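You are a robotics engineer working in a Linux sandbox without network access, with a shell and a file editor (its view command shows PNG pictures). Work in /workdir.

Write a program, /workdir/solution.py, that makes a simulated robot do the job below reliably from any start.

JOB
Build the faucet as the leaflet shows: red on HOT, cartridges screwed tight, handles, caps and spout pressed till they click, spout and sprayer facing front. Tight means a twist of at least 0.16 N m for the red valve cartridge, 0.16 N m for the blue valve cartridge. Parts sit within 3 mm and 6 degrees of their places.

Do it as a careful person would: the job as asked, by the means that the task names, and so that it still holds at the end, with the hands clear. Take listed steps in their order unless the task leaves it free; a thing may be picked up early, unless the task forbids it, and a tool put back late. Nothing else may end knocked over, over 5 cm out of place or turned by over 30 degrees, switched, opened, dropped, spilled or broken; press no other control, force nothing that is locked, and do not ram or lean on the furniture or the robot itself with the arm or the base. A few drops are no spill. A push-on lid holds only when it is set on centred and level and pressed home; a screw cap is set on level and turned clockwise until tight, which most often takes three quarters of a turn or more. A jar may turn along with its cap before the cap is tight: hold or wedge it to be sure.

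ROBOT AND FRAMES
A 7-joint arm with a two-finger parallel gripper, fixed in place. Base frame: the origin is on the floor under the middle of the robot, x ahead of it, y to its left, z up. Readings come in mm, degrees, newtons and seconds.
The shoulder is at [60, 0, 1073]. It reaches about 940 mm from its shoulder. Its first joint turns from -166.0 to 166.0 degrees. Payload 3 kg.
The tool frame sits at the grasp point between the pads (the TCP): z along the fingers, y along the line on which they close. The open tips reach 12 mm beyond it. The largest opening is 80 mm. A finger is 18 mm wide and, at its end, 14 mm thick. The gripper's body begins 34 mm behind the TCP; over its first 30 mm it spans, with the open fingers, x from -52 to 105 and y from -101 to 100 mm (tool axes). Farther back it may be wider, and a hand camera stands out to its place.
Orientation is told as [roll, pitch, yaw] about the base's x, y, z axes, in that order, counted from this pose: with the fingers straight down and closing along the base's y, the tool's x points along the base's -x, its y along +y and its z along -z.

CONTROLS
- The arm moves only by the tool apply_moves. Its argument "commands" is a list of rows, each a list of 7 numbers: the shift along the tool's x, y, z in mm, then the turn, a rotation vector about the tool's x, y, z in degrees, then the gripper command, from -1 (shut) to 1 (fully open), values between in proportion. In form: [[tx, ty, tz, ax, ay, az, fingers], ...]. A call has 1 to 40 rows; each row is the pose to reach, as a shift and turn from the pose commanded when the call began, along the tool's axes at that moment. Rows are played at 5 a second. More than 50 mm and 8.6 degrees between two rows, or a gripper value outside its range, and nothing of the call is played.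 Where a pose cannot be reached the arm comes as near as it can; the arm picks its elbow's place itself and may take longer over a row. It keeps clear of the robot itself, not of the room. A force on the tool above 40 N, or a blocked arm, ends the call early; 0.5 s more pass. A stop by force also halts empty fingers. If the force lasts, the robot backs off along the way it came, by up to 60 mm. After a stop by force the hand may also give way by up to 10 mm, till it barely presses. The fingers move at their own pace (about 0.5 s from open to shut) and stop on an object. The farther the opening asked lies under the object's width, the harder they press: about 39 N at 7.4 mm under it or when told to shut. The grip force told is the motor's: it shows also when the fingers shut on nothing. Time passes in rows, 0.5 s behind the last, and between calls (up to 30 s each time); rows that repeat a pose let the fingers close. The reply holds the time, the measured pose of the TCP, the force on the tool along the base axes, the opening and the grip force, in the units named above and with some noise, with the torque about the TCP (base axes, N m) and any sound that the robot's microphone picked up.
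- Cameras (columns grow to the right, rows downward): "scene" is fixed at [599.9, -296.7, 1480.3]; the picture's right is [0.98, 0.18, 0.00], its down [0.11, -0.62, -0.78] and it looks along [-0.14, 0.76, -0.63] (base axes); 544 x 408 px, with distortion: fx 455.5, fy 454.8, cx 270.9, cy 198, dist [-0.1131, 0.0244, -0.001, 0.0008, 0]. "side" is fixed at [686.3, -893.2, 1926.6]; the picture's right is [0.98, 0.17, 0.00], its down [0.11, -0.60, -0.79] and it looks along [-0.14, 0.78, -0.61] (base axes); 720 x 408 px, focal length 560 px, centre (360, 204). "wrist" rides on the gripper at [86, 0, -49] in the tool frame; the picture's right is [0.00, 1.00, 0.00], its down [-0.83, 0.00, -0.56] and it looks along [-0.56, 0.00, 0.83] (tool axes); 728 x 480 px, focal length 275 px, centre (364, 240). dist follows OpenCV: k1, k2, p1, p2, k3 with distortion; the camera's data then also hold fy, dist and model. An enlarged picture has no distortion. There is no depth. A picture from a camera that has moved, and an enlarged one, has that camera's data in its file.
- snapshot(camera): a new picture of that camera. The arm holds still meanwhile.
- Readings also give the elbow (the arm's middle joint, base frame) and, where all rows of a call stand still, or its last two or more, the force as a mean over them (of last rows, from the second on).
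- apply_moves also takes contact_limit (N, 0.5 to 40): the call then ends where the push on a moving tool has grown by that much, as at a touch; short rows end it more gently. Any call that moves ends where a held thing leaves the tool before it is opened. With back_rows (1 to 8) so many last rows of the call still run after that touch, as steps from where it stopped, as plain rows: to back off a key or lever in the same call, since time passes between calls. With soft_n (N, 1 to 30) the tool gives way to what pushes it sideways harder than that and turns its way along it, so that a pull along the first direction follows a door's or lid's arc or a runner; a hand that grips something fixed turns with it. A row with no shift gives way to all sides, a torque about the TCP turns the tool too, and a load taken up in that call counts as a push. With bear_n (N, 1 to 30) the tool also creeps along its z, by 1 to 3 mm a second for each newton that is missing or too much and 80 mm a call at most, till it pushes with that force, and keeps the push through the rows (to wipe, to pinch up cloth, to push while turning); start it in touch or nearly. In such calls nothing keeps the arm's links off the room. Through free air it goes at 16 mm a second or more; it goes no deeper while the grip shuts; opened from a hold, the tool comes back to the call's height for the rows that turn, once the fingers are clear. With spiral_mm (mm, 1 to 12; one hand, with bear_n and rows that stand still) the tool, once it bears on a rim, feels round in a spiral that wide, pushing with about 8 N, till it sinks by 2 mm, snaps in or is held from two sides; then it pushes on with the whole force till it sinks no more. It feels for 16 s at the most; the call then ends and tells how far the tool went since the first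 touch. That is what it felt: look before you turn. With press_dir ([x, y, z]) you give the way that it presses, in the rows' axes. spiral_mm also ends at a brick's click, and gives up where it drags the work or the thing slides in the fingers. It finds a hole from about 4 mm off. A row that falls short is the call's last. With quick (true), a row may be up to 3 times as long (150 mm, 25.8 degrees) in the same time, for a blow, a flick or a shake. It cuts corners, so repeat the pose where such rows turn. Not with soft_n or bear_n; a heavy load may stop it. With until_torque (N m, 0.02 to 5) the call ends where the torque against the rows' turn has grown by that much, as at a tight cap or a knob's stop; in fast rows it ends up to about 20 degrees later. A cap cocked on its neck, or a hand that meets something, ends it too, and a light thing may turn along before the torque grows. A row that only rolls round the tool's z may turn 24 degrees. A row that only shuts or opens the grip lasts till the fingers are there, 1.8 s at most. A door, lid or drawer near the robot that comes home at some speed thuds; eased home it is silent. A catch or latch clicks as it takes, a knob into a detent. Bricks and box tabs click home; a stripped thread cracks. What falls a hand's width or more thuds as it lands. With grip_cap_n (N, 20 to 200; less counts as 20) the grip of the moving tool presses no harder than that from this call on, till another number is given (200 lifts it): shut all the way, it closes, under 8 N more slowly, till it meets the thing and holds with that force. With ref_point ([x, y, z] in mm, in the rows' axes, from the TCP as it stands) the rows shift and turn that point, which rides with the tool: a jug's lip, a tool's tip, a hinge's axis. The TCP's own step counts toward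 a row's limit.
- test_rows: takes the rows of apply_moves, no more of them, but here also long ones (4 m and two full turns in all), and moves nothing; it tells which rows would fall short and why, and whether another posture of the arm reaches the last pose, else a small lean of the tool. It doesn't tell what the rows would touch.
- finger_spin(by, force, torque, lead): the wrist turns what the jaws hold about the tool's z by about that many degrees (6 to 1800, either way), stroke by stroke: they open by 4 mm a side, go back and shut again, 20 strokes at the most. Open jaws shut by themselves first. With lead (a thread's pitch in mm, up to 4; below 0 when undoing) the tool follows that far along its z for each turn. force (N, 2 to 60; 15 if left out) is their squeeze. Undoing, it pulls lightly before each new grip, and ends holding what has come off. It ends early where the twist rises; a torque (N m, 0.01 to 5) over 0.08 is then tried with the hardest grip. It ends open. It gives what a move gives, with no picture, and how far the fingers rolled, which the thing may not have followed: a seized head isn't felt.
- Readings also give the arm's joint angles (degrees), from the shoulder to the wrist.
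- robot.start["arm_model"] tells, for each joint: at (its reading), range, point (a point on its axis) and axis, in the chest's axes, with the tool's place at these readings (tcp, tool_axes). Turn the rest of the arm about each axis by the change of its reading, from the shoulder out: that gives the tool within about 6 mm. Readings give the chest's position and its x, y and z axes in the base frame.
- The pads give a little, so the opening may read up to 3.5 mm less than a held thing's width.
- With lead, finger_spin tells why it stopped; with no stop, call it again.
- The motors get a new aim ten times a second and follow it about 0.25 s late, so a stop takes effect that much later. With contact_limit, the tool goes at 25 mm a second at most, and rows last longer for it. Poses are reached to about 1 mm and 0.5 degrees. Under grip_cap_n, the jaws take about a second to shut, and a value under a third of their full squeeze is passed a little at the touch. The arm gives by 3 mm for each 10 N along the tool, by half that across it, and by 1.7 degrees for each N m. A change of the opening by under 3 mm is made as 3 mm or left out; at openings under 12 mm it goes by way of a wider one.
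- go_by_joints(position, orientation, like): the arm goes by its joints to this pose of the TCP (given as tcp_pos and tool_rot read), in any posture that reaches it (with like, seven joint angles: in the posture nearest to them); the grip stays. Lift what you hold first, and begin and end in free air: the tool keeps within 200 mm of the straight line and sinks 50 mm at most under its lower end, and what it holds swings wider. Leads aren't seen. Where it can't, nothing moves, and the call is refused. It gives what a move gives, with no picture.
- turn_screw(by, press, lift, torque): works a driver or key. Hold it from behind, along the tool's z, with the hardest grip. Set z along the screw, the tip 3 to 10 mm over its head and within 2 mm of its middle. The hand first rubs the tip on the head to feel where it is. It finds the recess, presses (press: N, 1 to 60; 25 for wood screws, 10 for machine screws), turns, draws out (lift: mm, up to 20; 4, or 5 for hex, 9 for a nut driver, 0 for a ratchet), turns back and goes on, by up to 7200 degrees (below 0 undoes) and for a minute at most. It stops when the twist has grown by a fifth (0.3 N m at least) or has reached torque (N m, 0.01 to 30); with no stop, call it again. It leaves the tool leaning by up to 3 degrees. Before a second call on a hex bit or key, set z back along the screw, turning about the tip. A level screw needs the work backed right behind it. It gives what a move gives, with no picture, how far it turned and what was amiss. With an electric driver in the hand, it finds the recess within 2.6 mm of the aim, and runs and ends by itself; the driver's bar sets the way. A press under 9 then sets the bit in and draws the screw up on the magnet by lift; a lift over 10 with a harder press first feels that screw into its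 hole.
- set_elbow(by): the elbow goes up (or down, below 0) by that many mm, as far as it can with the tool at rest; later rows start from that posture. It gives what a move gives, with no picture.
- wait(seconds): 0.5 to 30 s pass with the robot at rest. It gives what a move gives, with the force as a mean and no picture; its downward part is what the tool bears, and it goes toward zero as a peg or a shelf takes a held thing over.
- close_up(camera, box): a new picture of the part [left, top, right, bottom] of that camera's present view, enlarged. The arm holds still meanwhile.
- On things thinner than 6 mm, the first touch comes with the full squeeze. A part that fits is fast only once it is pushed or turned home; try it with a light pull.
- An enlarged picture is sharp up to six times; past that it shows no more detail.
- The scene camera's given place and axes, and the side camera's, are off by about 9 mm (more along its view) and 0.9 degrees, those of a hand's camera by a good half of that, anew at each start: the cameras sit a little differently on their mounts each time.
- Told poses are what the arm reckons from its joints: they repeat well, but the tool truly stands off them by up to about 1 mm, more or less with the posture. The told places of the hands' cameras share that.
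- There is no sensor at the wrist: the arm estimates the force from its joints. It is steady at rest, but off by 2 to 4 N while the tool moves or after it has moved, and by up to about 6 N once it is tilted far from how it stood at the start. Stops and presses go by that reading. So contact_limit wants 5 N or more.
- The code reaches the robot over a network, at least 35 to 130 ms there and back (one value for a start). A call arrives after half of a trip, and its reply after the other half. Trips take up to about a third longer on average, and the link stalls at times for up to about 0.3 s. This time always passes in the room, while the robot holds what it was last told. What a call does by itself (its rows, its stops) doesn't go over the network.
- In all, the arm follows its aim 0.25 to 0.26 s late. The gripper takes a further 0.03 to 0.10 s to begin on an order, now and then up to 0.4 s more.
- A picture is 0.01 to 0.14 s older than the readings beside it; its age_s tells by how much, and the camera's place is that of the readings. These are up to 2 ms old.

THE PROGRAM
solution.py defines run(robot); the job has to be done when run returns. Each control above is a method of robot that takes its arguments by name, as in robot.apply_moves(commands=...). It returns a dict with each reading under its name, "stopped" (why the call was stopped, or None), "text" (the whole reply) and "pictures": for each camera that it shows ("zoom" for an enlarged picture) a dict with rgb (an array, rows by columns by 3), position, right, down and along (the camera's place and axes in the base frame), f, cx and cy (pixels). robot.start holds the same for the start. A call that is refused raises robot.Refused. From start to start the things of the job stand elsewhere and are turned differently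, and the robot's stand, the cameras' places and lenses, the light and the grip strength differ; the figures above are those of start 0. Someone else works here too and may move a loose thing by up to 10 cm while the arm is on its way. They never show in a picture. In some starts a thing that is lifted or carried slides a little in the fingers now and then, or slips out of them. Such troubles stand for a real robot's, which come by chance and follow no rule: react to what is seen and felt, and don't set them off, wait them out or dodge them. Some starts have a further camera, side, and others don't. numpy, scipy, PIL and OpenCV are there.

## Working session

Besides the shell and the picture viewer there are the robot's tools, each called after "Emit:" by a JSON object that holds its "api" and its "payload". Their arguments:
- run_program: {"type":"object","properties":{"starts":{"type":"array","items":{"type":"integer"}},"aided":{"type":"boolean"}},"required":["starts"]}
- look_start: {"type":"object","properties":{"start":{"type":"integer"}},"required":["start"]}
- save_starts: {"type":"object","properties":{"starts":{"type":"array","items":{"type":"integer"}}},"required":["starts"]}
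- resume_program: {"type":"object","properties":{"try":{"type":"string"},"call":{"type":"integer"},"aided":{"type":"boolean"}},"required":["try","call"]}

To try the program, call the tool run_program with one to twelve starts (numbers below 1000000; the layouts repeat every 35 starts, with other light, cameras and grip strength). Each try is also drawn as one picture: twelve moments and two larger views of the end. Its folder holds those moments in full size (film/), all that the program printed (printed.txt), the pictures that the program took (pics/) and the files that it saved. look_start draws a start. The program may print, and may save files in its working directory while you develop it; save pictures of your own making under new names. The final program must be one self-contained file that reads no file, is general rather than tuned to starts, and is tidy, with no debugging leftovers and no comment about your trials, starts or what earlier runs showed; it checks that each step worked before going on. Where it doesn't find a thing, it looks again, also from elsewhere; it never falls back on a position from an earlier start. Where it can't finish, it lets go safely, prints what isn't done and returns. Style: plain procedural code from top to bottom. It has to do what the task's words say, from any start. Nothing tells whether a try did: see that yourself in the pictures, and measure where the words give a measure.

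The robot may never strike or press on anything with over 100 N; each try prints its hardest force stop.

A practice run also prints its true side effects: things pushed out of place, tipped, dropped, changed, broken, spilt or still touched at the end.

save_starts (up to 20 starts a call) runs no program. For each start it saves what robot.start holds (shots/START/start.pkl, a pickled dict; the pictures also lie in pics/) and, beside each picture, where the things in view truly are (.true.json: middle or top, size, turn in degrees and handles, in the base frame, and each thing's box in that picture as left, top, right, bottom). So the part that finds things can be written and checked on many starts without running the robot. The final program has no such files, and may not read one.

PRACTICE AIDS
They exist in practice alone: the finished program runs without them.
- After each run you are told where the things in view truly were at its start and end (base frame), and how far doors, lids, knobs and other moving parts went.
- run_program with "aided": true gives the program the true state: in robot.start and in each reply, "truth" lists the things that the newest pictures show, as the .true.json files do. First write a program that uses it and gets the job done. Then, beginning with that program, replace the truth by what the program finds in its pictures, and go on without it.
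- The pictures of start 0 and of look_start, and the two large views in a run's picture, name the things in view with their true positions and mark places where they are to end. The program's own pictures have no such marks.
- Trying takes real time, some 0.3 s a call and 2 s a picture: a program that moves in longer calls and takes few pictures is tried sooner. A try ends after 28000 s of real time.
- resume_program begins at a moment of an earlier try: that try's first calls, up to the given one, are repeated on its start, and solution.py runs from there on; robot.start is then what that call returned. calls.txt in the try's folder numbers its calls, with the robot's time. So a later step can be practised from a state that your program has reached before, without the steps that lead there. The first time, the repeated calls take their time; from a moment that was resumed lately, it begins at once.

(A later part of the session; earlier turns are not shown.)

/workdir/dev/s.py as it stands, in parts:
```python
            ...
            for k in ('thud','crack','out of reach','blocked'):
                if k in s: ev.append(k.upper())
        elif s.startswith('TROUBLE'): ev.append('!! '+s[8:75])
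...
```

```bash
cd /workdir && python3 dev/s.py 21
```

```text
021_start5 t 1006.9 END cpu 81 
  [blue cartridge 65 L83] OUT OF REACH
  [valve cover -135 L135] room inf 55.727766728709454 | SWING spout 120 56 | hold 3.8/1.2 | OUT OF REACH | THUD | !! the valve cover slipped out of the fingers | OUT OF REACH | SURVEY | !! the valve cover slipped out of the fingers | OUT OF REACH | SURVEY | OUT OF REACH | OUT OF REACH
  [valve cover 65 L290] v043_confirm 0.00 t0 | !! the valve cover is no longer where it was seen | SURVEY | OUT OF REACH
  [spout -35 L575] hold 5.0/1.7
  [sprayer 140 L623] hold 3.9/2.3 | sunk 21.0/25.7
021_start6 t 917.2 END cpu 69 
  [init] OUT OF REACH
  [red cartridge -135 L40] OUT OF REACH | v001_inspect 0.89 t84 | sunk 6.8/9.5 | OUT OF REACH
  [valve cover -135 L150] OUT OF REACH | room inf inf | !! the hand has no way to move the valve cover | SURVEY | room inf 180.89054342189337 | SWING spout 120 181 | plan valve cover c133 lean53 final | v030_confirm 0.32 t0 | hold 9.3/0.2 | v033_hold 0.35 t1 | v035_hold 0.36 t0
  [spout collar -35 L456] OUT OF REACH | v082_inspect 0.87 t24 | sunk 11.0/43.5
  [spout -35 L501] hold 6.2/2.9
  [sprayer 140 L547] OUT OF REACH
021_start8 t 1050.2 END cpu 86 
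  [init] OUT OF REACH
  [red cartridge -135 L40] OUT OF REACH
  [blue cartridge 65 L91] v011_inspect 0.17 t67 | OUT OF REACH | SURVEY | v012_inspect 0.84 t90 | plan blue cartridge c261 lean15 stage | v015_inspect 0.83 t90 | plan blue cartridge c77 lean45 final | OUT OF REACH | sunk 8.7/9.5
  [valve cover -135 L193] v025_inspect 0.75 t26 | room inf 60.43597047995672 | SWING spout 90 60 | hold 4.6/1.4 | v030_inspect 0.69 t25
  [red cap -135 L383] sunk 4.4/5.5
  [spout collar -35 L476] !! the spout collar slipped out of the fingers | OUT OF REACH | SURVEY
  [spout -35 L554] !! the spout slipped out of the fingers | OUT OF REACH | OUT OF REACH | SURVEY
  [sprayer 140 L628] sunk 21.1/25.7 | borne to 4.4 | sunk 21.3/25.7 | borne to 3.6 | sunk 21.0/25.7
021_start13 t 1032.1 END cpu 72 
  [init] OUT OF REACH
  [red cartridge -135 L41] OUT OF REACH
  [blue cartridge 65 L89] v011_inspect 0.83 t90 | plan blue cartridge c242 lean0 stage | v014_inspect 0.32 t100 | OUT OF REACH | OUT OF REACH | SURVEY | SURVEY | OUT OF REACH | SURVEY | SURVEY | SURVEY | !! the blue cartridge is not to be seen | SURVEY | v015_inspect 0.88 t90 | plan blue cartridge c96 lean53 final | OUT OF REACH | sunk 8.4/9.5
  [valve cover 65 L317] v034_inspect 0.57 t22 | v035_confirm 0.40 t22
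  [red handle -135 L362] OUT OF REACH | v044_confirm 0.05 t0 | !! the red handle is no longer where it was seen | SURVEY | sunk 13.0/15.6
  [blue handle 65 L448] OUT OF REACH
  [red cap -135 L498] v070_hold 0.29 t0 | sunk 5.9/5.5
  [spout collar -35 L586] OUT OF REACH | sunk 32.8/43.5 | borne to 8.8
021_start30 t 833.3 END cpu 51 
  [init] OUT OF REACH
  [blue cartridge 65 L87] OUT OF REACH
  [valve cover -135 L141] room inf 101.78029312309927 | SWING spout 90 102 | plan valve cover c85 lean45 final | v028_confirm 0.35 t1 | v031_hold 0.41 t1 | hold 3.6/2.4 | sunk 33.8/31.3 | v034_seated 0.41 t0 | OUT OF REACH
  [valve cover 65 L224] OUT OF REACH
  [red handle -135 L272] OUT OF REACH
  [spout collar -35 L447] sunk 23.8/43.5
  [spout -35 L489] hold 4.0/0.7
021_start32 t 892.1 END cpu 52 
  [valve cover -135 L143] OUT OF REACH
  [valve cover 65 L186] OUT OF REACH | v030_inspect 0.82 t89 | plan valve cover c202 lean22 stage | OUT OF REACH | v034_inspect 0.78 t90 | plan valve cover c74 lean45 final | sunk 20.3/31.3
  [red handle -135 L258] OUT OF REACH
  [blue cap 65 L386] hold 4.2/0.7 | v077_hold 0.29 t1 | sunk 2.8/5.5
  [spout collar -35 L433] v081_inspect 0.91 t25 | !! the spout collar can't be put down as it is held | SURVEY
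  [sprayer 140 L566] sunk 21.1/25.7
```

View /workdir/runs/021_start13/film.png

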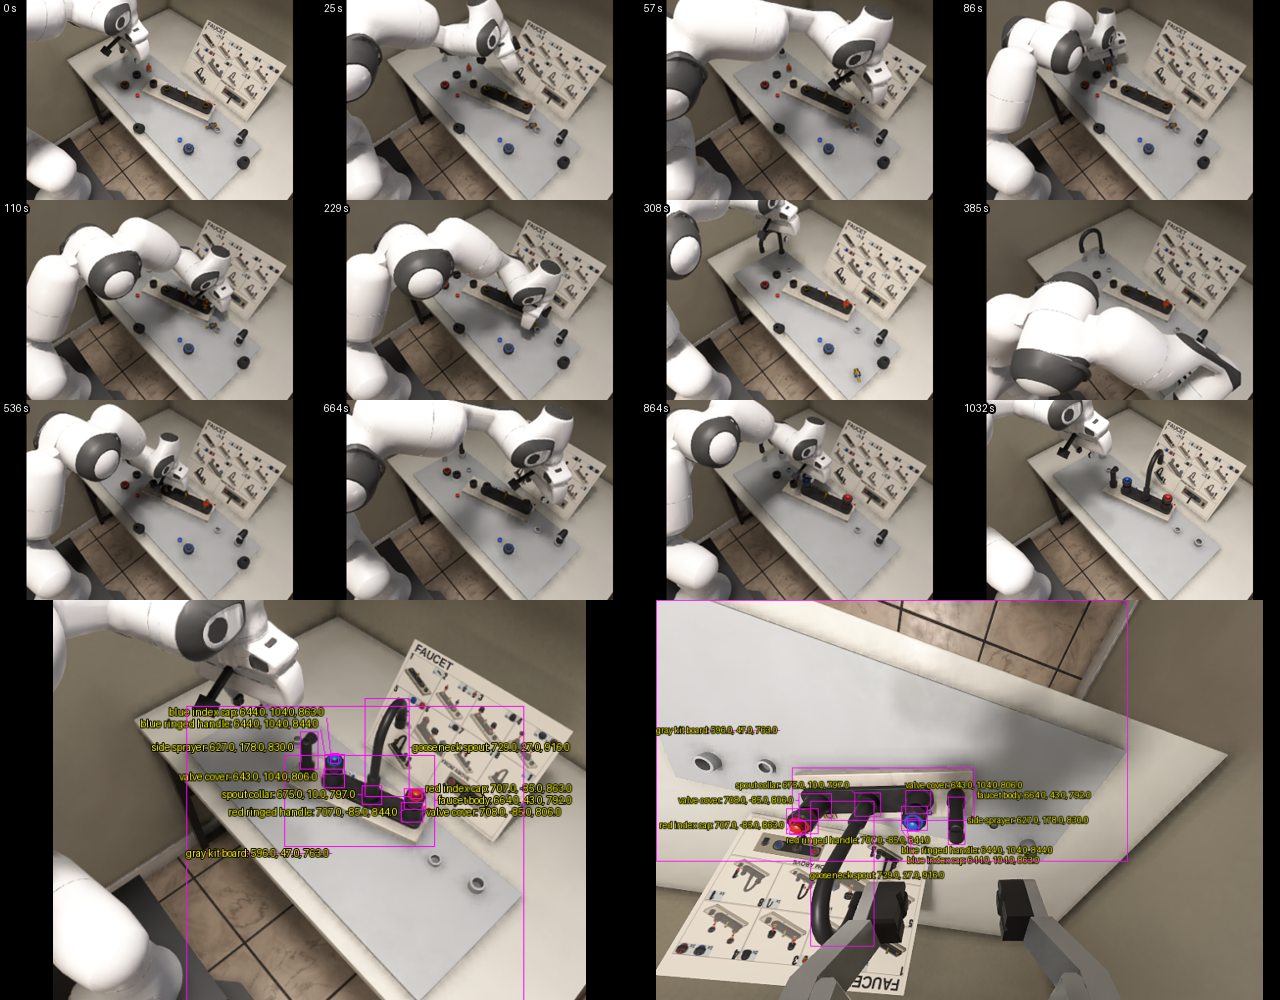

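```bash
cd /workdir && sed -n 89,260p runs/021_start13/log.txt | grep -v '^  thing [rvs]' | cut -c1-260 | head -130
```

```text
===== blue cartridge 65 210.0
      . apply 2  t 211.3 [706.7, -85.3, 862.0] F [0.1, 1.6, -0.8] w 79.9 j [-17  34  11 104  -8  44 -60] [  0  43 -65]  
      . apply 6  t 213.1 [663.0, -168.0, 848.5] F [1.6, -1.4, 0.0] w 79.9 j [-22  31   7 110  -6  39 -57] [  0  39 -60]  
      . apply 19  t 217.6 [664.1, -160.6, 847.1] F [0.3, 0.1, -0.3] w 79.9 j [  0  32 -15 110  12  40  52] [ 0 39 60]  
   v011_inspect.jpg blue cartridge score 0.83 foot [ 686.7 -175.9  766. ] tilt 90.4 [-0.93  0.38 -0.01]
   rival red cartridge 0.56
   PLAN blue cartridge cost 242 grip [-8.4  0.  26.6] w59 lean 0 stage [ 529. -293.  766.] [ 91.  52. -91.]
      . apply 2  t 228.9 [664.1, -160.6, 847.3] F [0.4, 0.1, -0.2] w 71.9 j [  0  32 -15 110  12  40  52] [ 0 39 60]  
      . apply 4  t 230.2 [662.1, -164.9, 819.3] F [1.2, -0.3, 1.5] w 71.9 j [  0  35 -15 110  15  36  57] [ 0 35 67]  
   v012_confirm.jpg blue cartridge score 0.90 foot [ 686.4 -176.5  765.2] tilt 90.6
      . apply 2  t 231.3 [661.7, -166.5, 803.9] F [-0.4, 0.3, -0.6] w 71.9 j [ -1  37 -15 110  15  36  57] [ 0 34 67]  
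      . apply 8 {'contact_limit': 9} t 233.5 [662.1, -165.6, 774.4] F [-0.7, 0.4, -1.0] w 71.9 j [ -2  40 -14 109  17  32  56] [ 0 31 67]  
   v013_confirm.jpg blue cartridge score 0.88 foot [ 686.6 -177.   765.2] tilt 90.3
      . apply 2  t 234.9 [662.3, -165.4, 774.4] F [-0.7, -0.1, 0.1] w 35.6 j [ -2  40 -14 109  17  32  56] [ 0 31 67]  
      . apply 7  t 236.9 [661.6, -165.7, 823.3] F [-0.5, 0.5, -2.1] w 35.6 j [  0  34 -16 110  14  37  58] [ 1 36 67]  
   placing cost 12.0 lean 1
      . apply 15  t 240.5 [514.8, -314.5, 803.6] F [0.3, -0.8, 3.6] w 35.6 j [-32  27  -2 126   4  26 -37] [ -1  26 -35]  
      . apply 23 {'contact_limit': 6} t 244.5 [514.5, -315.5, 781.0] F [1.5, -1.0, -0.9] w 35.6 j [-32  30  -3 125   4  24 -37] [  0  24 -35] stopped in row 17: the force on the tool changed by as much as was asked; the commanded pose now lies on the row's lin
      . apply 2  t 245.7 [514.5, -315.5, 781.0] F [1.3, -0.9, -0.4] w 71.6 j [-32  30  -3 125   4  24 -37] [  0  24 -35]  
      . apply 5  t 247.3 [514.5, -316.1, 826.4] F [-0.5, -1.4, -2.5] w 71.6 j [-31  24  -3 127   3  29 -37] [  0  29 -35]  
      . apply 2  t 248.4 [514.5, -316.1, 826.3] F [-0.6, -1.5, -2.4] w 79.9 j [-31  24  -3 126   3  29 -37] [  0  29 -35]  
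      . apply 6  t 250.2 [513.1, -310.5, 854.2] F [-1.2, -0.5, 0.8] w 79.9 j [-25  20  -9 128   6  32  -5] [ 0 32  0]  
      . apply 17  t 254.3 [501.5, -335.1, 852.0] F [-0.1, 0.5, -0.6] w 79.9 j [ -53   22   13  125   16   36 -110] [ -24   38 -114]  
   v014_inspect.jpg blue cartridge score 0.32 foot [ 508.  -340.1  769.6] tilt 99.5 [ 0.56  0.81 -0.17]
   rival red cartridge 0.62
      . apply 22  t 260.5 [486.9, -139.9, 1089.7] F [1.0, 0.4, 0.8] w 79.9 j [-51 -21  30 135  12  64  -9] [ 0 63  0]  
      . apply 11  t 263.4 [496.4, 108.6, 1090.9] F [1.2, -0.4, 0.5] w 79.9 j [-33 -24  43 134  18  66 -15] [ 0 63  0]  
   elbow aside 94
      . set_e 0 {'by': 150} t 264.4 [496.3, 108.2, 1090.9] F [-0.5, 1.0, -0.2] w 79.9 j [-28 -23  38 134  15  65 -13] [ 0 63  0]  ['out of reach, approached as far as the arm can: row 1']
      . apply 10  t 267.1 [373.3, 323.1, 1088.5] F [-0.1, -1.1, 1.4] w 79.9 j [ -8 -28  49 134  22  67 -18] [ 0 63  0]  
   elbow aside 117
      . set_e 0 {'by': 150} t 268.3 [373.3, 322.9, 1088.9] F [0.7, 1.1, -0.1] w 79.9 j [ 11 -21  32 135  12  64 -10] [ 0 63  0]  ['out of reach, approached as far as the arm can: row 1']
      . apply 11  t 271.2 [586.3, 234.5, 1060.3] F [-0.8, -0.9, 0.3] w 79.9 j [ -1   6  25 114  -3  61   2] [ 0 61  0]  
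      . apply 9  t 273.6 [633.5, 39.1, 1059.7] F [-0.9, -0.3, -1.8] w 79.9 j [-10   6  15 114  -2  62   1] [ 0 62  0]  
      . apply 10  t 276.3 [613.1, -159.4, 1059.8] F [2.1, 0.8, 0.3] w 79.9 j [-20   5   4 114   0  61   0] [ 0 61  0]  
body [664.3  41.8 752. ] [ -0.  -0. 109.] board [597.  46. 752.] [ -0.  -0. -90.]
  thing blue handle [ 509. -177.  773.] tilt 2 0.69
  thing blue cap [ 517. -119.  758.] tilt 4 1.05
      . apply 10  t 281.0 [399.6, -246.8, 1089.7] F [0.3, -0.4, 0.9] w 79.9 j [-32 -23  -4 140  -2  63   2] [ 0 63  0]  
      . apply 10  t 283.6 [478.1, -29.7, 1090.9] F [-1.8, -1.4, -0.6] w 79.9 j [-14 -24   9 140   4  63  -4] [ 0 63  0]  
      . apply 11  t 286.7 [431.2, 196.6, 1090.8] F [2.4, -0.7, 0.2] w 79.9 j [  2 -25  23 139  10  64  -9] [ 0 64  0]  
      . apply 8  t 289.0 [585.9, 233.9, 1059.6] F [-0.4, 0.3, 0.2] w 79.9 j [ -1   6  25 114  -2  61   2] [ 0 61  0]  
      . apply 9  t 291.5 [635.0, 39.2, 1060.0] F [-0.7, -0.2, -0.2] w 79.9 j [-10   6  15 113  -2  62   1] [ 0 62  0]  
      . apply 9  t 293.9 [612.9, -159.2, 1059.7] F [-0.7, -0.1, 0.6] w 79.9 j [-20   5   4 114   0  61   0] [ 0 61  0]  
body [664.3  41.8 752. ] [ -0.  -0. 109.] board [597.  46. 752.] [ -0.  -0. -90.]
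  thing blue handle [ 509. -177.  773.] tilt 2 0.69
  thing blue cap [ 517. -119.  758.] tilt 4 1.05
      . apply 10  t 298.7 [406.8, -176.8, 1089.9] F [0.5, -1.6, -0.4] w 79.9 j [-27 -29   0 145   0  64   0] [ 0 64  0]  
      . apply 10  t 301.3 [447.7, 34.2, 1090.2] F [-0.7, -0.7, -1.4] w 79.9 j [ -8 -30  12 144   7  65  -6] [ 0 64  0]  
      . apply 9  t 303.8 [372.6, 233.8, 1089.7] F [-0.1, -0.9, -0.2] w 79.9 j [  9 -32  25 144  14  66 -12] [ 0 64  0]  
   elbow aside 79
      . set_e 0 {'by': 150} t 304.9 [372.0, 233.7, 1088.6] F [-0.6, -2.2, 0.7] w 79.9 j [ 18 -30  17 144   9  65  -8] [ 0 64  0]  ['out of reach, approached as far as the arm can: row 1']
      . apply 10  t 307.5 [586.2, 234.9, 1060.2] F [-0.2, -0.3, 0.2] w 79.9 j [ 10   6  14 113  -1  61   1] [ 0 61  0]  
      . apply 9  t 310.0 [635.0, 38.8, 1059.9] F [-0.9, -0.8, -1.0] w 79.9 j [  0   5   4 114   0  61   0] [ 0 61 -1]  
      . apply 10  t 312.6 [612.6, -158.2, 1060.1] F [-2.0, -0.8, -0.2] w 79.9 j [-10   5  -6 114   1  61   0] [ 0 61  0]  
body [664.3  41.8 752. ] [ -0.  -0. 109.] board [597.  46. 752.] [ -0.  -0. -90.]
  thing blue handle [ 509. -177.  773.] tilt 2 0.69
  thing blue cap [ 517. -119.  758.] tilt 4 1.05
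      . apply 7  t 317.3 [488.0, -139.6, 1090.0] F [-0.1, 0.4, -1.4] w 79.9 j [-11 -18  -6 135  -2  63   2] [ 0 63  0]  
      . apply 10  t 320.0 [498.0, 108.3, 1089.1] F [-0.9, -0.5, -0.4] w 79.9 j [  5 -18   8 135   3  63  -2] [ 0 63  0]  
      . apply 10  t 322.6 [373.2, 323.1, 1089.4] F [-0.5, -0.8, -0.5] w 79.9 j [ 22 -19  22 134   8  64  -6] [ 0 63  0]  
      . apply 10  t 325.3 [586.8, 233.7, 1060.4] F [-0.3, -0.2, -0.9] w 79.9 j [ 11   5  14 114  -1  61   1] [ 0 61  0]  
      . apply 10  t 327.9 [633.1, 39.4, 1059.2] F [-0.6, 0.7, 0.7] w 79.9 j [  0   5   4 114   0  61   0] [ 0 61  0]  
      . apply 9  t 330.4 [613.5, -159.4, 1059.6] F [-1.9, 0.3, -1.6] w 79.9 j [-10   6  -6 113   1  61   0] [ 0 61  0]  
body [664.3  41.8 752. ] [ -0.  -0. 109.] board [597.  46. 752.] [ -0.  -0. -90.]
  thing blue handle [ 509. -177.  773.] tilt 2 0.69
  thing blue cap [ 517. -119.  758.] tilt 4 1.05
      . apply 11  t 335.7 [399.0, -246.8, 1090.0] F [0.2, -0.4, 1.9] w 79.9 j [-20 -24 -14 140  -7  63   5] [ 0 63  0]  
      . apply 10  t 338.4 [480.0, -30.7, 1091.3] F [-1.2, -1.4, 1.3] w 79.9 j [ -3 -23  -1 140   0  63   1] [ 0 63  0]  
      . apply 11  t 341.2 [429.4, 196.3, 1090.2] F [2.0, 0.1, 1.3] w 79.9 j [ 14 -24  13 140   6  64  -5] [ 0 63  0]  
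      . apply 9  t 343.7 [587.1, 234.1, 1060.5] F [1.2, 0.7, 0.5] w 79.9 j [ 11   6  13 113  -1  61   1] [ 0 61  0]  
      . apply 10  t 346.4 [634.2, 39.3, 1059.7] F [-1.2, 0.6, -0.9] w 79.9 j [  1   5   3 114   0  61   0] [ 0 61  0]  
      . apply 10  t 349.0 [612.5, -159.4, 1059.2] F [2.7, 2.2, -1.5] w 79.9 j [ -9   5  -7 114   1  61  -1] [ 0 61  0]  
body [664.3  41.8 752. ] [ -0.  -0. 109.] board [597.  46. 752.] [ -0.  -0. -90.]
  thing blue handle [ 509. -177.  773.] tilt 2 0.69
  thing blue cap [ 517. -119.  758.] tilt 4 1.05
TROUBLE the blue cartridge is not to be seen
      . apply 10  t 354.2 [407.5, -176.9, 1090.6] F [0.9, -1.3, -0.3] w 79.9 j [-16 -29 -10 144  -6  65   5] [ 0 65  0]  
      . apply 10  t 356.9 [449.9, 33.6, 1089.7] F [-1.6, -1.7, 0.8] w 79.9 j [  1 -29   4 144   2  64  -1] [ 0 64  0]  
      . apply 9  t 359.3 [370.4, 234.7, 1091.0] F [-0.8, -2.1, 1.3] w 79.9 j [ 19 -30  16 145   9  65  -8] [ 0 64  0]  
      . apply 10  t 362.0 [585.9, 233.1, 1059.4] F [-0.4, -1.2, -0.6] w 79.9 j [ 10   6  14 113  -2  61   1] [ 0 61  0]  
      . apply 9  t 364.4 [634.4, 39.1, 1058.8] F [-0.5, -0.6, -0.5] w 79.9 j [  0   5   4 114   0  61   0] [ 0 61  0]  
      . apply 9  t 366.9 [613.2, -159.0, 1060.8] F [1.4, -0.1, 0.9] w 79.9 j [-10   5  -6 113   0  61   0] [ 0 61  0]  
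body [664.3  41.8 752. ] [ -0.  -0. 109.] board [597.  46. 752.] [ -0.  -0. -90.]
  thing blue handle [ 509. -177.  773.] tilt 2 0.69
  thing blue cap [ 517. -119.  758.] tilt 4 1.05
  thing blue cartridge [ 519. -326.  765.] tilt 89 0.80
      . apply 15  t 373.3 [516.6, -323.4, 848.2] F [-1.5, -1.2, 0.8] w 79.9 j [-22  23 -13 125  10  33  -7] [ 0 32  0]  
      . apply 16  t 377.1 [502.8, -346.4, 845.0] F [0.5, -1.5, 1.1] w 79.9 j [ -51   24   11  123   18   36 -111] [ -25   38 -115]  
   v015_inspect.jpg blue cartridge score 0.88 foot [ 530.8 -305.6  765.7] tilt 90.1 [-0.54 -0.84 -0.  ]
   rival red cartridge 0.6
   PLAN blue cartridge cost 96 grip [-6.4  0.  32.8] w27 lean 53 final
      . apply 2  t 378.9 [502.9, -346.5, 844.0] F [-0.2, -2.4, 0.9] w 38.9 j [ -51   24   11  123   18   36 -111] [ -25   37 -115]  
      . apply 25  t 384.6 [496.1, -360.5, 844.4] F [-3.5, -0.9, 1.4] w 38.9 j [-49  32  -2 111  50  66   8] [-48  65   9]  
      . apply 7  t 386.6 [494.2, -363.2, 799.2] F [-2.9, -0.9, -1.0] w 38.9 j [-51  41  -2 106  54  71  33] [-52  70  34]  
   v016_confirm.jpg blue cartridge score 0.87 foot [ 531.  -305.3  765.3] tilt 90.2
      . apply 2  t 387.6 [500.2, -353.6, 790.3] F [-2.0, -1.7, 0.7] w 38.9 j [-50  41  -2 107  55  68  32] [-54  68  33]  
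      . apply 8 {'contact_limit': 9} t 389.8 [513.8, -333.6, 772.6] F [-1.7, -0.5, 0.0] w 38.9 j [-49  43   0 107  57  66  32] [-56  66  32]  
   v017_confirm.jpg blue cartridge score 0.86 foot [ 530.7 -305.4  765.4] tilt 90.3
      . apply 2  t 391.1 [513.9, -333.8, 772.8] F [-0.9, -0.2, 3.2] w 25.7 j [-49  43   0 107  57  66  32] [-56  66  32]  
      . apply 7  t 393.1 [512.6, -333.2, 821.2] F [-1.9, -0.4, -1.5] w 25.7 j [-49  36  -1 110  56  68  34] [-55  68  35]  
   hold moved [0.9 1.5]
   v018_hold.jpg blue cartridge score 0.86 foot [ 530.6 -305.3  813.3] tilt 91.4
   placing cost 23.0 lean 39
      . apply 30  t 399.9 [580.5, -118.0, 896.3] F [-0.1, -2.7, -3.3] w 25.7 j [-31  18  14 122  17  52 -58] [-22  53 -62]  
      . apply 26  t 405.7 [649.4, 96.5, 898.1] F [0.6, -1.1, -2.1] w 25.7 j [ -15   50   36   75  -20  100 -160] [  -1   97 -173]  
      . apply 4  t 407.1 [651.6, 105.5, 861.9] F [-0.1, 0.6, 0.7] w 25.7 j [ -14   55   35   72  -22   99 -165] [  -1   96 -178]  
   elbow aside -75
      . set_e 0 {'by': 150} t 408.3 [651.7, 105.4, 862.2] F [-1.5, 1.1, -0.9] w 25.7 j [  -3   51   18   73  -11   97 -172] [  -1   96 -178]  ['out of reach, approached as far as the arm can: row 1']
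   site moved [-0.57  0.68  0.  ] 0.92
   hold moved [1.7 1.4]
   v020_hold.jpg blue cartridge score 0.75 foot [641.5 103.6 829.4] tilt 1.2
   aim 14.2 1.2 22.0
      . apply 2  t 409.4 [651.8, 104.7, 847.9] F [-0.2, 0.0, 0.0] w 25.7 j [  -3   51   18   74  -11   94 -171] [  -1   93 -178]  
   site moved [-0.68  0.03  0.  ] 0.76
   hold moved [0.6 0.1]
   v022_hold.jpg blue cartridge score 0.75 foot [641.7 102.7 815.2] tilt 0.3
   aim 1.1 0.3 22.0
      . apply 2  t 410.5 [652.1, 105.5, 856.1] F [-1.8, 0.0, -2.7] w 25.7 j [  -3   50   19   75  -11   94 -172] [  -1   93 -179]  
      . apply 2  t 411.5 [652.0, 106.6, 850.2] F [0.6, 0.1, -0.7] w 25.7 j [  -3   51   19   75  -11   94 -171] [  -1   93 -179]  
      . apply 1  t 412.2 [651.5, 105.6, 849.1] F [-0.6, 1.7, -0.7] w 25.7 j [  -3   51   19   75  -11   93 -171] [  -1   93 -179]  
      . apply 4  t 413.6 [651.2, 105.5, 838.8] F [1.8, 0.7, 0.1] w 25.7 j [  -3   52   18   75  -11   92 -171] [  -1   92 -179]  
   miss [-0.6 -0.2]
      . apply 14 {'contact_limit': 6} t 415.6 [651.2, 105.7, 834.2] F [1.0, -1.3, 0.7] w 25.7 j [  -3   52   18   75  -11   92 -171] [  -1   91 -179] stopped in row 7: the force on the tool changed by as much as was asked; the commanded pose now lies on the ro
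   sunk to 8.4 of 9.5
      . apply 3 {'bear_n': 6, 'spiral_mm': 2.5} t 418.6 [650.6, 105.7, 826.4] F [1.5, -0.4, 0.8] w 25.7 j [  -3   53   18   75  -12   91 -171] [  -1   91 -179] stopped in row 3: it sank and bears again, or is held from two sides; the commanded pose is now the 
      . apply 2  t 419.6 [650.6, 105.7, 826.4] F [2.4, -0.1, -2.8] w 25.7 j [  -3   53   18   75  -12   91 -171] [  -1   91 -179]  
   miss [-1.2 -0.1]
      . apply 5 {'contact_limit': 6} t 421.1 [650.8, 105.8, 826.4] F [-0.6, 0.4, 0.5] w 25.7 j [  -3   53   18   75  -12   91 -171] [  -1   91 -179] stopped in row 5: the force on the tool changed by as much as was asked; the commanded pose now lies on the row
   sunk to 0.6 of 9.5
```

```bash
cd /workdir && python3 - <<'E'
s=open('dev/s.py').read()
s=s.replace("if k in s: ev.append(k.upper())","if k in s and not (k=='out of reach' and 'set_e' in s): ev.append(k.upper())")
open('dev/s.py','w').write(s)
E
sed -n 150,262p runs/021_start6/log.txt | grep -v '^  thing [rsb]' | cut -c1-200; echo; sed -n 628,720p runs/021_start8/log.txt | cut -c1-230
```

```text
===== valve cover -135 398.1
      . apply 2  t 399.4 [575.9, 438.5, 860.9] F [-0.5, -2.3, 0.8] w 79.5 j [ 27  38  15  97 -13  46  -9] [  0  46 -17]  
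      . apply 17  t 403.6 [340.3, 668.0, 985.1] F [0.1, -3.5, 0.1] w 79.5 j [ 38  34  33  93 -12  46 -32] [-13  46 -47]  
   elbow aside -69
      . set_e 0 {'by': 150} t 404.6 [340.6, 667.8, 985.3] F [0.0, -2.1, 0.2] w 79.5 j [ 45  32  25  93  -5  46 -36] [-13  46 -47]  ['out of reach, approached as far as the arm can: row 1']
      . apply 13  t 408.0 [166.7, 717.3, 985.7] F [-0.2, -2.0, 0.5] w 79.5 j [ 76  30   8  92 -18  47  50] [13 46 47]  
   v021_inspect.jpg valve cover score 0.64 foot [295.9 843.2 750.7] tilt 0.0 [-0.  0.  1.]
   rival red handle 0.13
   rival blue handle 0.14
   rival spout collar 0.37
      . apply 19  t 414.7 [280.1, 677.2, 1091.5] F [-0.8, -2.9, 1.5] w 79.5 j [72 31  0 72  0 78  0] [ 0 78  0]  
      . apply 13  t 418.1 [397.4, 656.9, 1063.9] F [0.0, -3.9, -2.4] w 79.5 j [ 51  34  12  74   8  68 -74] [-15  69 -78]  
   v022_inspect.jpg spout score 0.71 foot [339.  789.3 751.8] tilt 2.6 [-0.03 -0.03  1.  ]
   room inf inf
TROUBLE the hand has no way to move the valve cover
      . apply 20  t 431.3 [473.2, 174.9, 1089.8] F [-1.6, -0.7, 0.2] w 79.5 j [ 33 -18  -9 135  -3  63   3] [ 0 63  0]  
      . apply 11  t 434.1 [318.3, 368.8, 1089.9] F [-0.3, -2.4, 0.9] w 79.5 j [ 48 -18   7 135   2  63  -2] [ 0 63  0]  
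      . apply 10  t 437.0 [83.2, 449.2, 1091.2] F [-0.2, -2.8, -0.7] w 79.5 j [ 65 -19  20 135   7  63  -6] [ 0 63  0]  
      . apply 11  t 439.9 [324.9, 588.6, 1060.0] F [2.0, -0.6, -0.4] w 79.5 j [54 18 14 97 -4 66  3] [ 0 66  0]  
      . apply 9  t 442.5 [508.7, 464.2, 1060.3] F [-0.3, -1.8, -0.5] w 79.5 j [41 18  5 97 -2 66  1] [ 0 66  0]  
      . apply 10  t 445.1 [640.7, 281.8, 1060.0] F [-1.3, -1.2, -0.3] w 79.5 j [31 18 -6 97  2 66 -1] [ 0 66  0]  
body [530.  484.9 751.7] [ -0.  -0. -45.] board [504. 459. 752.] [  0.    0.  -45.1]
  thing valve cover [475. 279. 771.] tilt 4 0.87
  thing valve cover [296. 843. 770.] tilt 0 0.70
      . apply 20  t 457.9 [342.1, 668.2, 985.3] F [0.3, -1.9, 0.8] w 79.5 j [ 51  31  17  93   1  46 -40] [-13  46 -47]  
      . apply 12  t 461.0 [166.3, 716.8, 983.8] F [0.7, -1.3, 0.4] w 79.5 j [ 83  30   1  92 -13  47  47] [13 47 47]  
   v023_inspect.jpg valve cover score 0.76 foot [296.3 843.3 750.9] tilt 0.8 [-0.01 -0.    1.  ]
   rival red handle 0.14
   rival blue handle 0.15
   rival spout collar 0.49
      . apply 19  t 467.6 [279.7, 675.3, 1093.3] F [0.9, -0.8, -1.7] w 79.5 j [78 30 -9 73  4 77 -2] [ 0 77  0]  
      . apply 13  t 470.8 [396.5, 656.4, 1064.4] F [-0.2, -1.9, -0.2] w 79.5 j [ 59  33   1  74  15  69 -78] [-15  69 -78]  
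   v024_inspect.jpg spout score 0.70 foot [339.2 789.  751.5] tilt 2.6 [-0.03 -0.03  1.  ]
   room inf 180.89054342189337
   SWING spout 120 181
      . apply 2  t 480.4 [396.2, 656.4, 1063.9] F [-0.5, -2.1, -0.5] w 33.3 j [ 59  33   1  74  15  68 -78] [-15  69 -78]  
      . apply 23  t 485.9 [282.3, 760.1, 994.6] F [1.0, -1.1, 2.3] w 33.3 j [ 87  52 -12  55 -23  72  27] [33 74 31]  
   v025_confirm.jpg spout score 0.75 foot [337.8 788.4 750.8] tilt 2.2
      . apply 3  t 487.2 [291.2, 759.6, 980.2] F [-0.4, -2.8, 0.8] w 33.3 j [ 86  53 -12  56 -23  70  27] [33 72 31]  
      . apply 8 {'contact_limit': 9} t 489.4 [306.5, 757.4, 954.5] F [-1.1, -1.8, 1.2] w 33.3 j [ 85  55 -12  56 -23  68  27] [34 70 31]  
   v026_confirm.jpg spout score 0.81 foot [339.2 789.2 752.3] tilt 2.9
      . apply 2  t 490.7 [306.3, 757.4, 954.8] F [-1.5, -2.0, 1.3] w 21.1 j [ 85  55 -12  56 -23  68  27] [34 70 31]  
      . apply 1  t 491.4 [306.4, 757.8, 961.7] F [0.9, -2.5, -0.4] w 21.1 j [ 85  54 -12  56 -23  68  27] [33 71 31]  
   hold moved [1.3 0.8]
   v027_hold.jpg spout score 0.84 foot [338.5 788.9 757.4] tilt 2.5
      . apply 40  t 500.2 [381.0, 776.1, 961.3] F [0.4, -3.6, -2.8] w 21.1 j [  39   62   45   61  -18   47 -112] [ -32   50 -133]  
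      . apply 11 {'contact_limit': 6} t 503.2 [381.0, 776.2, 955.4] F [-1.3, -2.3, -2.7] w 21.1 j [  39   63   45   61  -18   47 -112] [ -32   50 -133] stopped in row 11: the force on the tool changed
      . apply 2  t 504.3 [381.0, 776.2, 955.4] F [-1.1, -2.1, -0.6] w 33.1 j [  39   63   45   60  -18   47 -113] [ -32   50 -133]  
      . apply 5  t 505.9 [391.4, 754.3, 993.7] F [-0.6, -3.2, -0.2] w 33.1 j [  34   57   47   67  -16   48 -113] [ -32   51 -134]  
      . apply 2  t 507.3 [391.3, 754.8, 993.6] F [-1.3, -1.7, 0.5] w 80.0 j [  34   57   47   66  -16   48 -113] [ -32   51 -134]  
      . apply 21  t 512.2 [262.9, 726.7, 931.8] F [-0.4, -3.2, 0.4] w 80.0 j [ 61  39  16  89 -15  39   9] [ 0 38  0]  
      . apply 5  t 514.0 [282.2, 792.9, 989.5] F [0.1, -3.8, 1.6] w 80.0 j [ 65  51  16  59 -14  57   6] [ 0 56  0]  
   v028_inspect.jpg valve cover score 0.79 foot [295.6 843.2 751.4] tilt 0.0 [-0. -0.  1.]
   rival red handle 0.11
   rival blue handle 0.1
   rival spout collar 0.33
   PLAN valve cover cost 133 grip [-5.5  3.2 23.9] w43 lean 53 final
      . apply 2  t 515.6 [282.2, 792.9, 989.6] F [0.2, -4.1, 1.6] w 55.0 j [ 65  51  16  59 -14  57   6] [ 0 56  0]  
      . apply 26  t 521.8 [265.3, 812.9, 989.6] F [0.2, -3.5, 4.1] w 55.0 j [ 70  45   9  76 -72  31 -89] [ 65  27 -91]  
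      . apply 7  t 523.9 [264.7, 814.2, 802.9] F [-1.2, -2.7, 0.8] w 55.0 j [ 76  65   1  65 -86  26 -74] [ 85  25 -74]  
   v029_confirm.jpg valve cover score 0.45 foot [295.3 842.8 751.1] tilt 0.7
      . apply 2  t 525.0 [275.1, 821.8, 794.0] F [-1.1, -3.3, 1.8] w 55.0 j [ 75  68   2  60 -85  25 -77] [ 83  24 -75]  
      . apply 8 {'contact_limit': 9} t 527.2 [290.3, 838.8, 774.6] F [-1.0, -2.7, 2.4] w 55.0 j [ 73  78   5  48 -80  26 -85] [ 69  25 -77]  
   v030_confirm.jpg valve cover score 0.32 foot [295.6 843.1 750.9] tilt 0.1
      . apply 2  t 529.0 [290.1, 838.7, 774.3] F [-0.7, -2.1, 2.2] w 43.0 j [ 73  78   5  48 -80  26 -85] [ 69  25 -77]  
      . apply 7  t 530.9 [291.6, 838.9, 825.4] F [0.6, -5.2, 2.7] w 43.0 j [ 72  69   5  56 -80  27 -86] [ 72  25 -83]  
   hold moved [9.3 0.2]
   v031_hold.jpg valve cover score 0.53 foot [295.5 842.7 793.3] tilt 0.3
   placing cost 30.0 lean 53
      . apply 15  t 534.8 [429.2, 577.9, 897.0] F [-1.1, -2.9, 1.6] w 43.0 j [  68   30  -10  110 -102   24  -50] [107  28 -57]  
   site moved [0. 0. 0.] 0
   body stays 0.8 [1.5 0.1]
   hold moved [3.1 0.8]
   v033_hold.jpg valve cover score 0.35 foot [436.7 581.3 866.9] tilt 1.1
   aim 17.1 1.1 30.0
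      . apply 3  t 536.7 [427.4, 577.2, 879.9] F [-1.2, -2.2, 2.4] w 43.0 j [  69   32  -12  109 -102   23  -49] [107  28 -57]  
   site moved [0. 0. 0.] 0
   body stays 0.8 [1.7 0.2]
   hold moved [0.8 0. ]
   v035_hold.jpg valve cover score 0.36 foot [434.1 580.3 850.4] tilt 0.1
   aim 0.8 0.1 30.0
      . apply 2  t 537.9 [427.4, 577.3, 870.1] F [-1.0, -1.9, 2.8] w 43.0 j [  69   33  -12  109 -103   23  -47] [108  28 -55]  
      . apply 3  t 539.1 [427.6, 577.5, 863.4] F [1.4, -2.3, 2.2] w 43.0 j [  69   34  -12  108 -104   23  -46] [109  28 -54]  
      . apply 1  t 539.8 [427.7, 577.5, 862.1] F [1.3, -2.4, 2.3] w 43.0 j [  69   34  -12  108 -104   23  -46] [109  28 -54]  
      . apply 4  t 541.2 [427.8, 577.4, 852.2] F [1.2, -2.6, 3.4] w 43.0 j [  69   36  -11  108 -106   24  -44] [110  28 -52]  
   miss [0.  0.2]
      . apply 24 {'contact_limit': 6} t 546.6 [427.7, 577.6, 813.6] F [-0.8, -3.8, 2.5] w 43.0 j [  69   40  -10  105 -110   24  -39] [114  30 -47]  
   sunk to -3.8 of 31.3
      . apply 2  t 547.7 [427.8, 577.4, 812.7] F [-0.6, -3.9, 2.5] w 55.0 j [  69   41  -10  105 -110   24  -39] [114  30 -47]  
      . apply 5  t 549.4 [395.5, 562.8, 840.8] F [0.1, -2.5, 2.3] w 55.0 j [  71   33  -10  113 -109   26  -40] [112  31 -47]  
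   v036_seated.jpg valve cover score 0.53 foot [432.9 579.3 786.1] tilt 0.4 [-0.5 -1.8 -1.9] [ 0.2  0.3 -0. ]
===== valve cover 65 549.4
      . apply 2  t 550.7 [395.4, 562.7, 841.0] F [-0.1, -2.7, 2.1] w 80.0 j [  71   33  -10  113 -109   26  -40] [112  31 -47]  
      . apply 33  t 558.2 [459.6, 325.0, 1065.1] F [0.7, -1.9, 0.3] w 80.0 j [ 58 -10 -18 132  -6  49 -18] [  3  49 -21]  
      . apply 13  t 561.4 [471.4, 275.7, 856.1] F [0.5, -1.7, 0.7] w 80.0 j [ 54  14 -19 138   9  29  -6] [ 1 29  0]  
      . apply 17  t 565.5 [489.8, 257.2, 851.9] F [-0.5, -1.9, 0.3] w 80.0 j [  26   15    3  135   26   34 -118] [ -27   35 -118]  
   v037_inspect.jpg valve cover score 0.83 foot [476.2 280.1 751.8] tilt 0.0 [-0. -0.  1.]
   rival red handle 0.11
   rival blue handle 0.09
   rival spout collar 0.34
   PLAN valve cover cost 35 grip [ 0.   0.  29.5] w43 lean 0 final
      . apply 2  t 568.8 [489.6, 257.2, 850.9] F [-0.1, -2.4, 0.9] w 55.0 j [  26   15    3  135   27   34 -118] [ -28   34 -118]  
      . apply 17  t 572.8 [476.1, 280.4, 826.7] F [0.7, -0.6, 0.0] w 55.0 j [ 52  19 -16 136  12  26  -9] [ 0 25  0]  
   v038_confirm.jpg valve cover score 0.75 foot [476.3 280.1 751.8] tilt 0.2
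      . apply 2  t 573.8 [475.6, 279.9, 811.1] F [-0.4, -2.4, 1.2] w 55.0 j [ 51  21 -15 136  14  24 -10] [ 0 23  0]  
      . apply 8 {'contact_limit': 9} t 576.0 [476.8, 280.3, 781.6] F [-0.7, -1.1, 0.3] w 55.0 j [ 50  26 -14 135  17  20 -13] [ 0 19  0]  

===== sprayer 140 974.7
      . apply 2  t 976.2 [687.5, -59.1, 1050.4] F [0.3, 2.6, 1.1] w 80.1 j [-10  20   5  93  -2  75  -6] [ 0 75 -7]  
      . apply 13  t 979.5 [713.0, -376.5, 954.7] F [0.9, 1.4, 1.3] w 80.1 j [-26  45  -6  69   5  66  -3] [ 0 66 -1]  
      . apply 22  t 984.6 [718.6, -380.2, 984.7] F [-0.1, 0.0, 2.5] w 80.1 j [ -40   46   17   64  -13   72 -144] [   0   71 -150]  
      . apply 5  t 986.1 [719.6, -380.4, 983.6] F [-0.3, 1.0, 3.4] w 80.1 j [ -43   48   22   62  -16   73 -173] [   0   72 -180]  
   v108_inspect.jpg sprayer score 0.66 foot [ 743.2 -394.5  751. ] tilt 0.6 [-0.01  0.    1.  ]
   PLAN sprayer cost 4 grip [-0.  -0.3 98. ] w27 lean 6 final
      . apply 2  t 987.7 [719.7, -380.4, 983.7] F [-0.3, 0.9, 3.4] w 38.7 j [ -43   48   22   62  -16   73 -173] [   0   72 -180]  
      . apply 20  t 992.4 [736.8, -393.9, 983.9] F [0.6, 0.1, 1.8] w 38.7 j [-31  47   0  61   3  67 -38] [ -3  67 -38]  
      . apply 5  t 994.1 [737.4, -393.5, 893.3] F [0.4, 1.5, 1.3] w 38.7 j [-30  52  -1  66   4  57 -32] [ -3  57 -31]  
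   v109_confirm.jpg sprayer score 0.52 foot [ 743.3 -392.9  751.4] tilt 0.5
      . apply 2  t 995.2 [739.3, -394.9, 878.9] F [-0.4, 1.2, 2.9] w 38.7 j [-30  54  -1  65   4  56 -32] [ -3  56 -32]  
      . apply 8 {'contact_limit': 9} t 997.3 [741.5, -393.8, 849.2] F [1.9, 0.1, 3.3] w 38.7 j [-30  57  -1  64   4  54 -31] [ -3  54 -31]  
   v110_confirm.jpg sprayer score 0.61 foot [ 742.4 -393.3  752. ] tilt 0.3
      . apply 2  t 998.6 [741.5, -393.7, 849.2] F [2.0, 0.2, 3.7] w 24.6 j [-30  57  -1  64   4  54 -32] [ -3  54 -31]  
      . apply 7  t 1000.5 [742.0, -394.3, 899.4] F [3.0, 0.9, -0.7] w 24.6 j [-30  53  -1  64   4  58 -32] [ -3  59 -31]  
   hold moved [2.6 1. ]
   v111_hold.jpg sprayer score 0.63 foot [ 741.6 -394.   802.2] tilt 0.3
   placing cost 2.0 lean 6
      . apply 9  t 1003.0 [723.8, -231.8, 922.8] F [0.9, 0.2, 2.2] w 24.6 j [-22  33   2  95   1  47 -23] [ -3  47 -24]  
   site moved [-0.57  0.31  0.  ] 0.86
   hold moved [1.2 0.9]
   v113_hold.jpg sprayer score 0.52 foot [ 722.8 -231.9  824.9] tilt 0.9
   aim 13.2 1.0 3.0
      . apply 2  t 1004.1 [722.1, -231.4, 909.8] F [0.9, 0.1, 1.3] w 24.6 j [-22  34   2  96   1  43 -23] [ -3  44 -24]  
   site moved [-0.4  -0.05  0.  ] 0.84
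   hold moved [1.3 0.8]
   v115_hold.jpg sprayer score 0.56 foot [ 722.  -231.3  811.1] tilt 0.6
   aim 0.8 0.6 3.0
      . apply 2  t 1005.1 [722.2, -231.9, 918.9] F [0.4, 1.3, 0.7] w 24.6 j [-22  33   3  97   2  43 -23] [ -4  43 -25]  
      . apply 2  t 1006.1 [721.6, -231.1, 914.2] F [0.9, 1.6, 1.5] w 24.6 j [-22  33   3  97   2  43 -23] [ -4  43 -25]  
      . apply 1  t 1006.8 [721.5, -231.3, 911.5] F [1.2, 1.1, 1.5] w 24.6 j [-22  33   3  97   2  42 -23] [ -4  43 -25]  
      . apply 4  t 1008.2 [721.5, -231.3, 901.6] F [1.6, 1.2, 2.7] w 24.6 j [-22  34   3  97   2  41 -24] [ -4  42 -25]  
   miss [0.1 0. ]
      . apply 21 {'contact_limit': 6} t 1010.8 [721.1, -231.4, 893.9] F [-0.4, 2.3, 1.8] w 24.6 j [-22  35   3  97   2  41 -24] [ -4  41 -25] stopped in row 10: the force on the tool changed by as much as was asked; the commanded 
   sunk to 21.1 of 25.7
      . apply 12 {'bear_n': 9, 'soft_n': 4} t 1013.7 [720.8, -231.2, 875.7] F [0.5, 1.5, 2.6] w 24.6 j [-22  37   2  97   2  39 -24] [ -4  39 -25]  
      . apply 2  t 1014.7 [721.0, -231.2, 877.2] F [0.9, 1.5, 2.4] w 24.6 j [-22  36   3  98   2  39 -24] [ -4  39 -25]  
   borne to 4.4
      . apply 6  t 1016.4 [721.2, -231.1, 910.7] F [0.3, 0.5, 0.1] w 24.6 j [-22  33   3  97   2  43 -24] [ -4  43 -25]  
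   site moved [ 0.33 -0.09  0.  ] 0.82
   hold moved [0.5 0.6]
   v117_hold.jpg sprayer score 0.57 foot [ 722.3 -231.4  812.3] tilt 0.3
   aim 1.0 0.9 3.0
      . apply 2  t 1017.5 [722.1, -231.7, 919.0] F [0.4, 0.2, 0.0] w 24.6 j [-22  33   2  96   2  44 -23] [ -4  44 -24]  
      . apply 2  t 1018.5 [722.2, -231.5, 913.5] F [1.4, -0.4, 1.8] w 24.6 j [-22  33   2  96   2  44 -23] [ -4  44 -24]  
      . apply 1  t 1019.2 [722.9, -230.9, 911.4] F [1.7, 0.3, 2.0] w 24.6 j [-22  34   2  96   2  44 -23] [ -4  44 -24]  
      . apply 1  t 1020.0 [722.4, -232.4, 910.3] F [2.1, 0.5, 1.5] w 24.6 j [-22  34   2  96   2  44 -23] [ -4  44 -24]  
      . apply 1  t 1020.7 [723.1, -231.1, 909.1] F [2.2, 0.0, 1.1] w 24.6 j [-22  34   2  96   2  43 -23] [ -4  44 -24]  
      . apply 1  t 1021.5 [723.3, -231.5, 907.4] F [2.0, 0.2, 1.6] w 24.6 j [-22  34   2  96   2  43 -23] [ -4  43 -24]  
      . apply 1  t 1022.2 [721.8, -232.0, 905.1] F [2.4, 0.3, 1.8] w 24.6 j [-22  34   2  97   2  43 -23] [ -4  43 -24]  
      . apply 1  t 1023.0 [723.3, -231.5, 904.1] F [1.7, 0.4, 1.4] w 24.6 j [-22  34   2  96   2  43 -23] [ -4  43 -24]  
      . apply 1  t 1023.8 [722.2, -231.7, 903.5] F [1.9, 0.4, 1.0] w 24.6 j [-22  34   2  96   2  43 -23] [ -4  43 -24]  
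      . apply 1  t 1024.5 [722.5, -231.3, 900.6] F [0.9, 0.5, 1.3] w 24.6 j [-22  35   2  96   2  42 -23] [ -4  43 -24]  
   miss [-0.1  0.3]
      . apply 21 {'contact_limit': 6} t 1026.9 [722.0, -231.8, 893.8] F [0.8, 0.6, 1.6] w 24.6 j [-22  35   2  97   2  42 -23] [ -4  42 -24] stopped in row 9: the force on the tool changed by as much as was asked; the commanded po
   sunk to 21.3 of 25.7
      . apply 12 {'bear_n': 9, 'soft_n': 4} t 1029.8 [722.0, -231.9, 874.5] F [0.4, 0.6, 1.4] w 24.6 j [-22  37   2  97   2  39 -23] [ -4  40 -24]  
      . apply 2  t 1030.8 [722.1, -231.6, 876.1] F [1.1, 0.3, 1.0] w 24.6 j [-22  37   2  97   2  40 -23] [ -4  40 -24]  
   borne to 3.6
      . apply 6  t 1032.5 [722.8, -232.0, 910.5] F [0.5, 1.0, 0.7] w 24.6 j [-22  34   2  97   2  43 -23] [ -4  43 -24]  
   site moved [ 0.1  -0.19  0.  ] 0.84
   hold moved [0.9 0.5]
   v119_hold.jpg sprayer score 0.55 foot [ 723.  -232.   811.9] tilt 0.4
   aim 0.9 0.4 3.0
      . apply 2  t 1033.6 [721.8, -231.6, 919.3] F [0.4, 1.8, 1.3] w 24.6 j [-22  33   2  97   2  44 -23] [ -4  44 -24]  
      . apply 2  t 1034.6 [722.8, -231.2, 912.9] F [0.5, 1.2, 2.2] w 24.6 j [-22  33   2  97   2  43 -23] [ -4  43 -24]  
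      . apply 4  t 1035.9 [722.7, -230.8, 901.5] F [-0.1, 1.4, 2.1] w 24.6 j [-22  34   2  97   2  42 -23] [ -4  42 -24]  
   miss [-0.2  0.7]
      . apply 21 {'contact_limit': 6} t 1038.5 [722.6, -231.6, 893.8] F [-0.9, 1.0, 1.0] w 24.6 j [-22  35   2  97   2  41 -23] [ -4  41 -24] stopped in row 10: the force on the tool changed by as much as was asked; the commanded 
   sunk to 21.0 of 25.7
      . apply 12 {'bear_n': 9, 'soft_n': 4} t 1041.6 [722.6, -231.0, 871.7] F [-0.8, -0.7, 2.4] w 24.6 j [-22  37   2  97   2  39 -23] [ -4  39 -24]  
      . apply 2  t 1042.6 [722.6, -231.2, 873.6] F [-0.4, -0.4, 1.4] w 24.6 j [-22  37   2  97   2  39 -23] [ -5  39 -24]  
   borne to 0.8
      . apply 2  t 1043.7 [723.0, -231.0, 873.9] F [0.8, 0.0, 2.1] w 38.4 j [-22  37   2  97   2  39 -23] [ -5  39 -24]  
      . apply 5  t 1045.3 [716.6, -231.6, 918.1] F [1.1, 0.3, 1.9] w 38.4 j [-22  32   2  98   2  43 -23] [ -4  43 -24]  
   v120_seated.jpg sprayer score 0.62 foot [ 722.7 -231.   774.4] tilt 0.3 [-0.5 -0.4  0.3] [-0.3 -0.  -0.4]
      . apply 2  t 1046.3 [716.8, -231.4, 918.2] F [1.1, 0.3, 1.8] w 38.4 j [-22  32   2  98   2  43 -23] [ -4  43 -24]  
      . apply 16  t 1050.2 [455.0, -138.9, 1119.1] F [0.8, 0.7, 2.3] w 38.4 j [-21 -25   2 137   1  68  -1] [ 0 68  0]  
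END cpu 86
```

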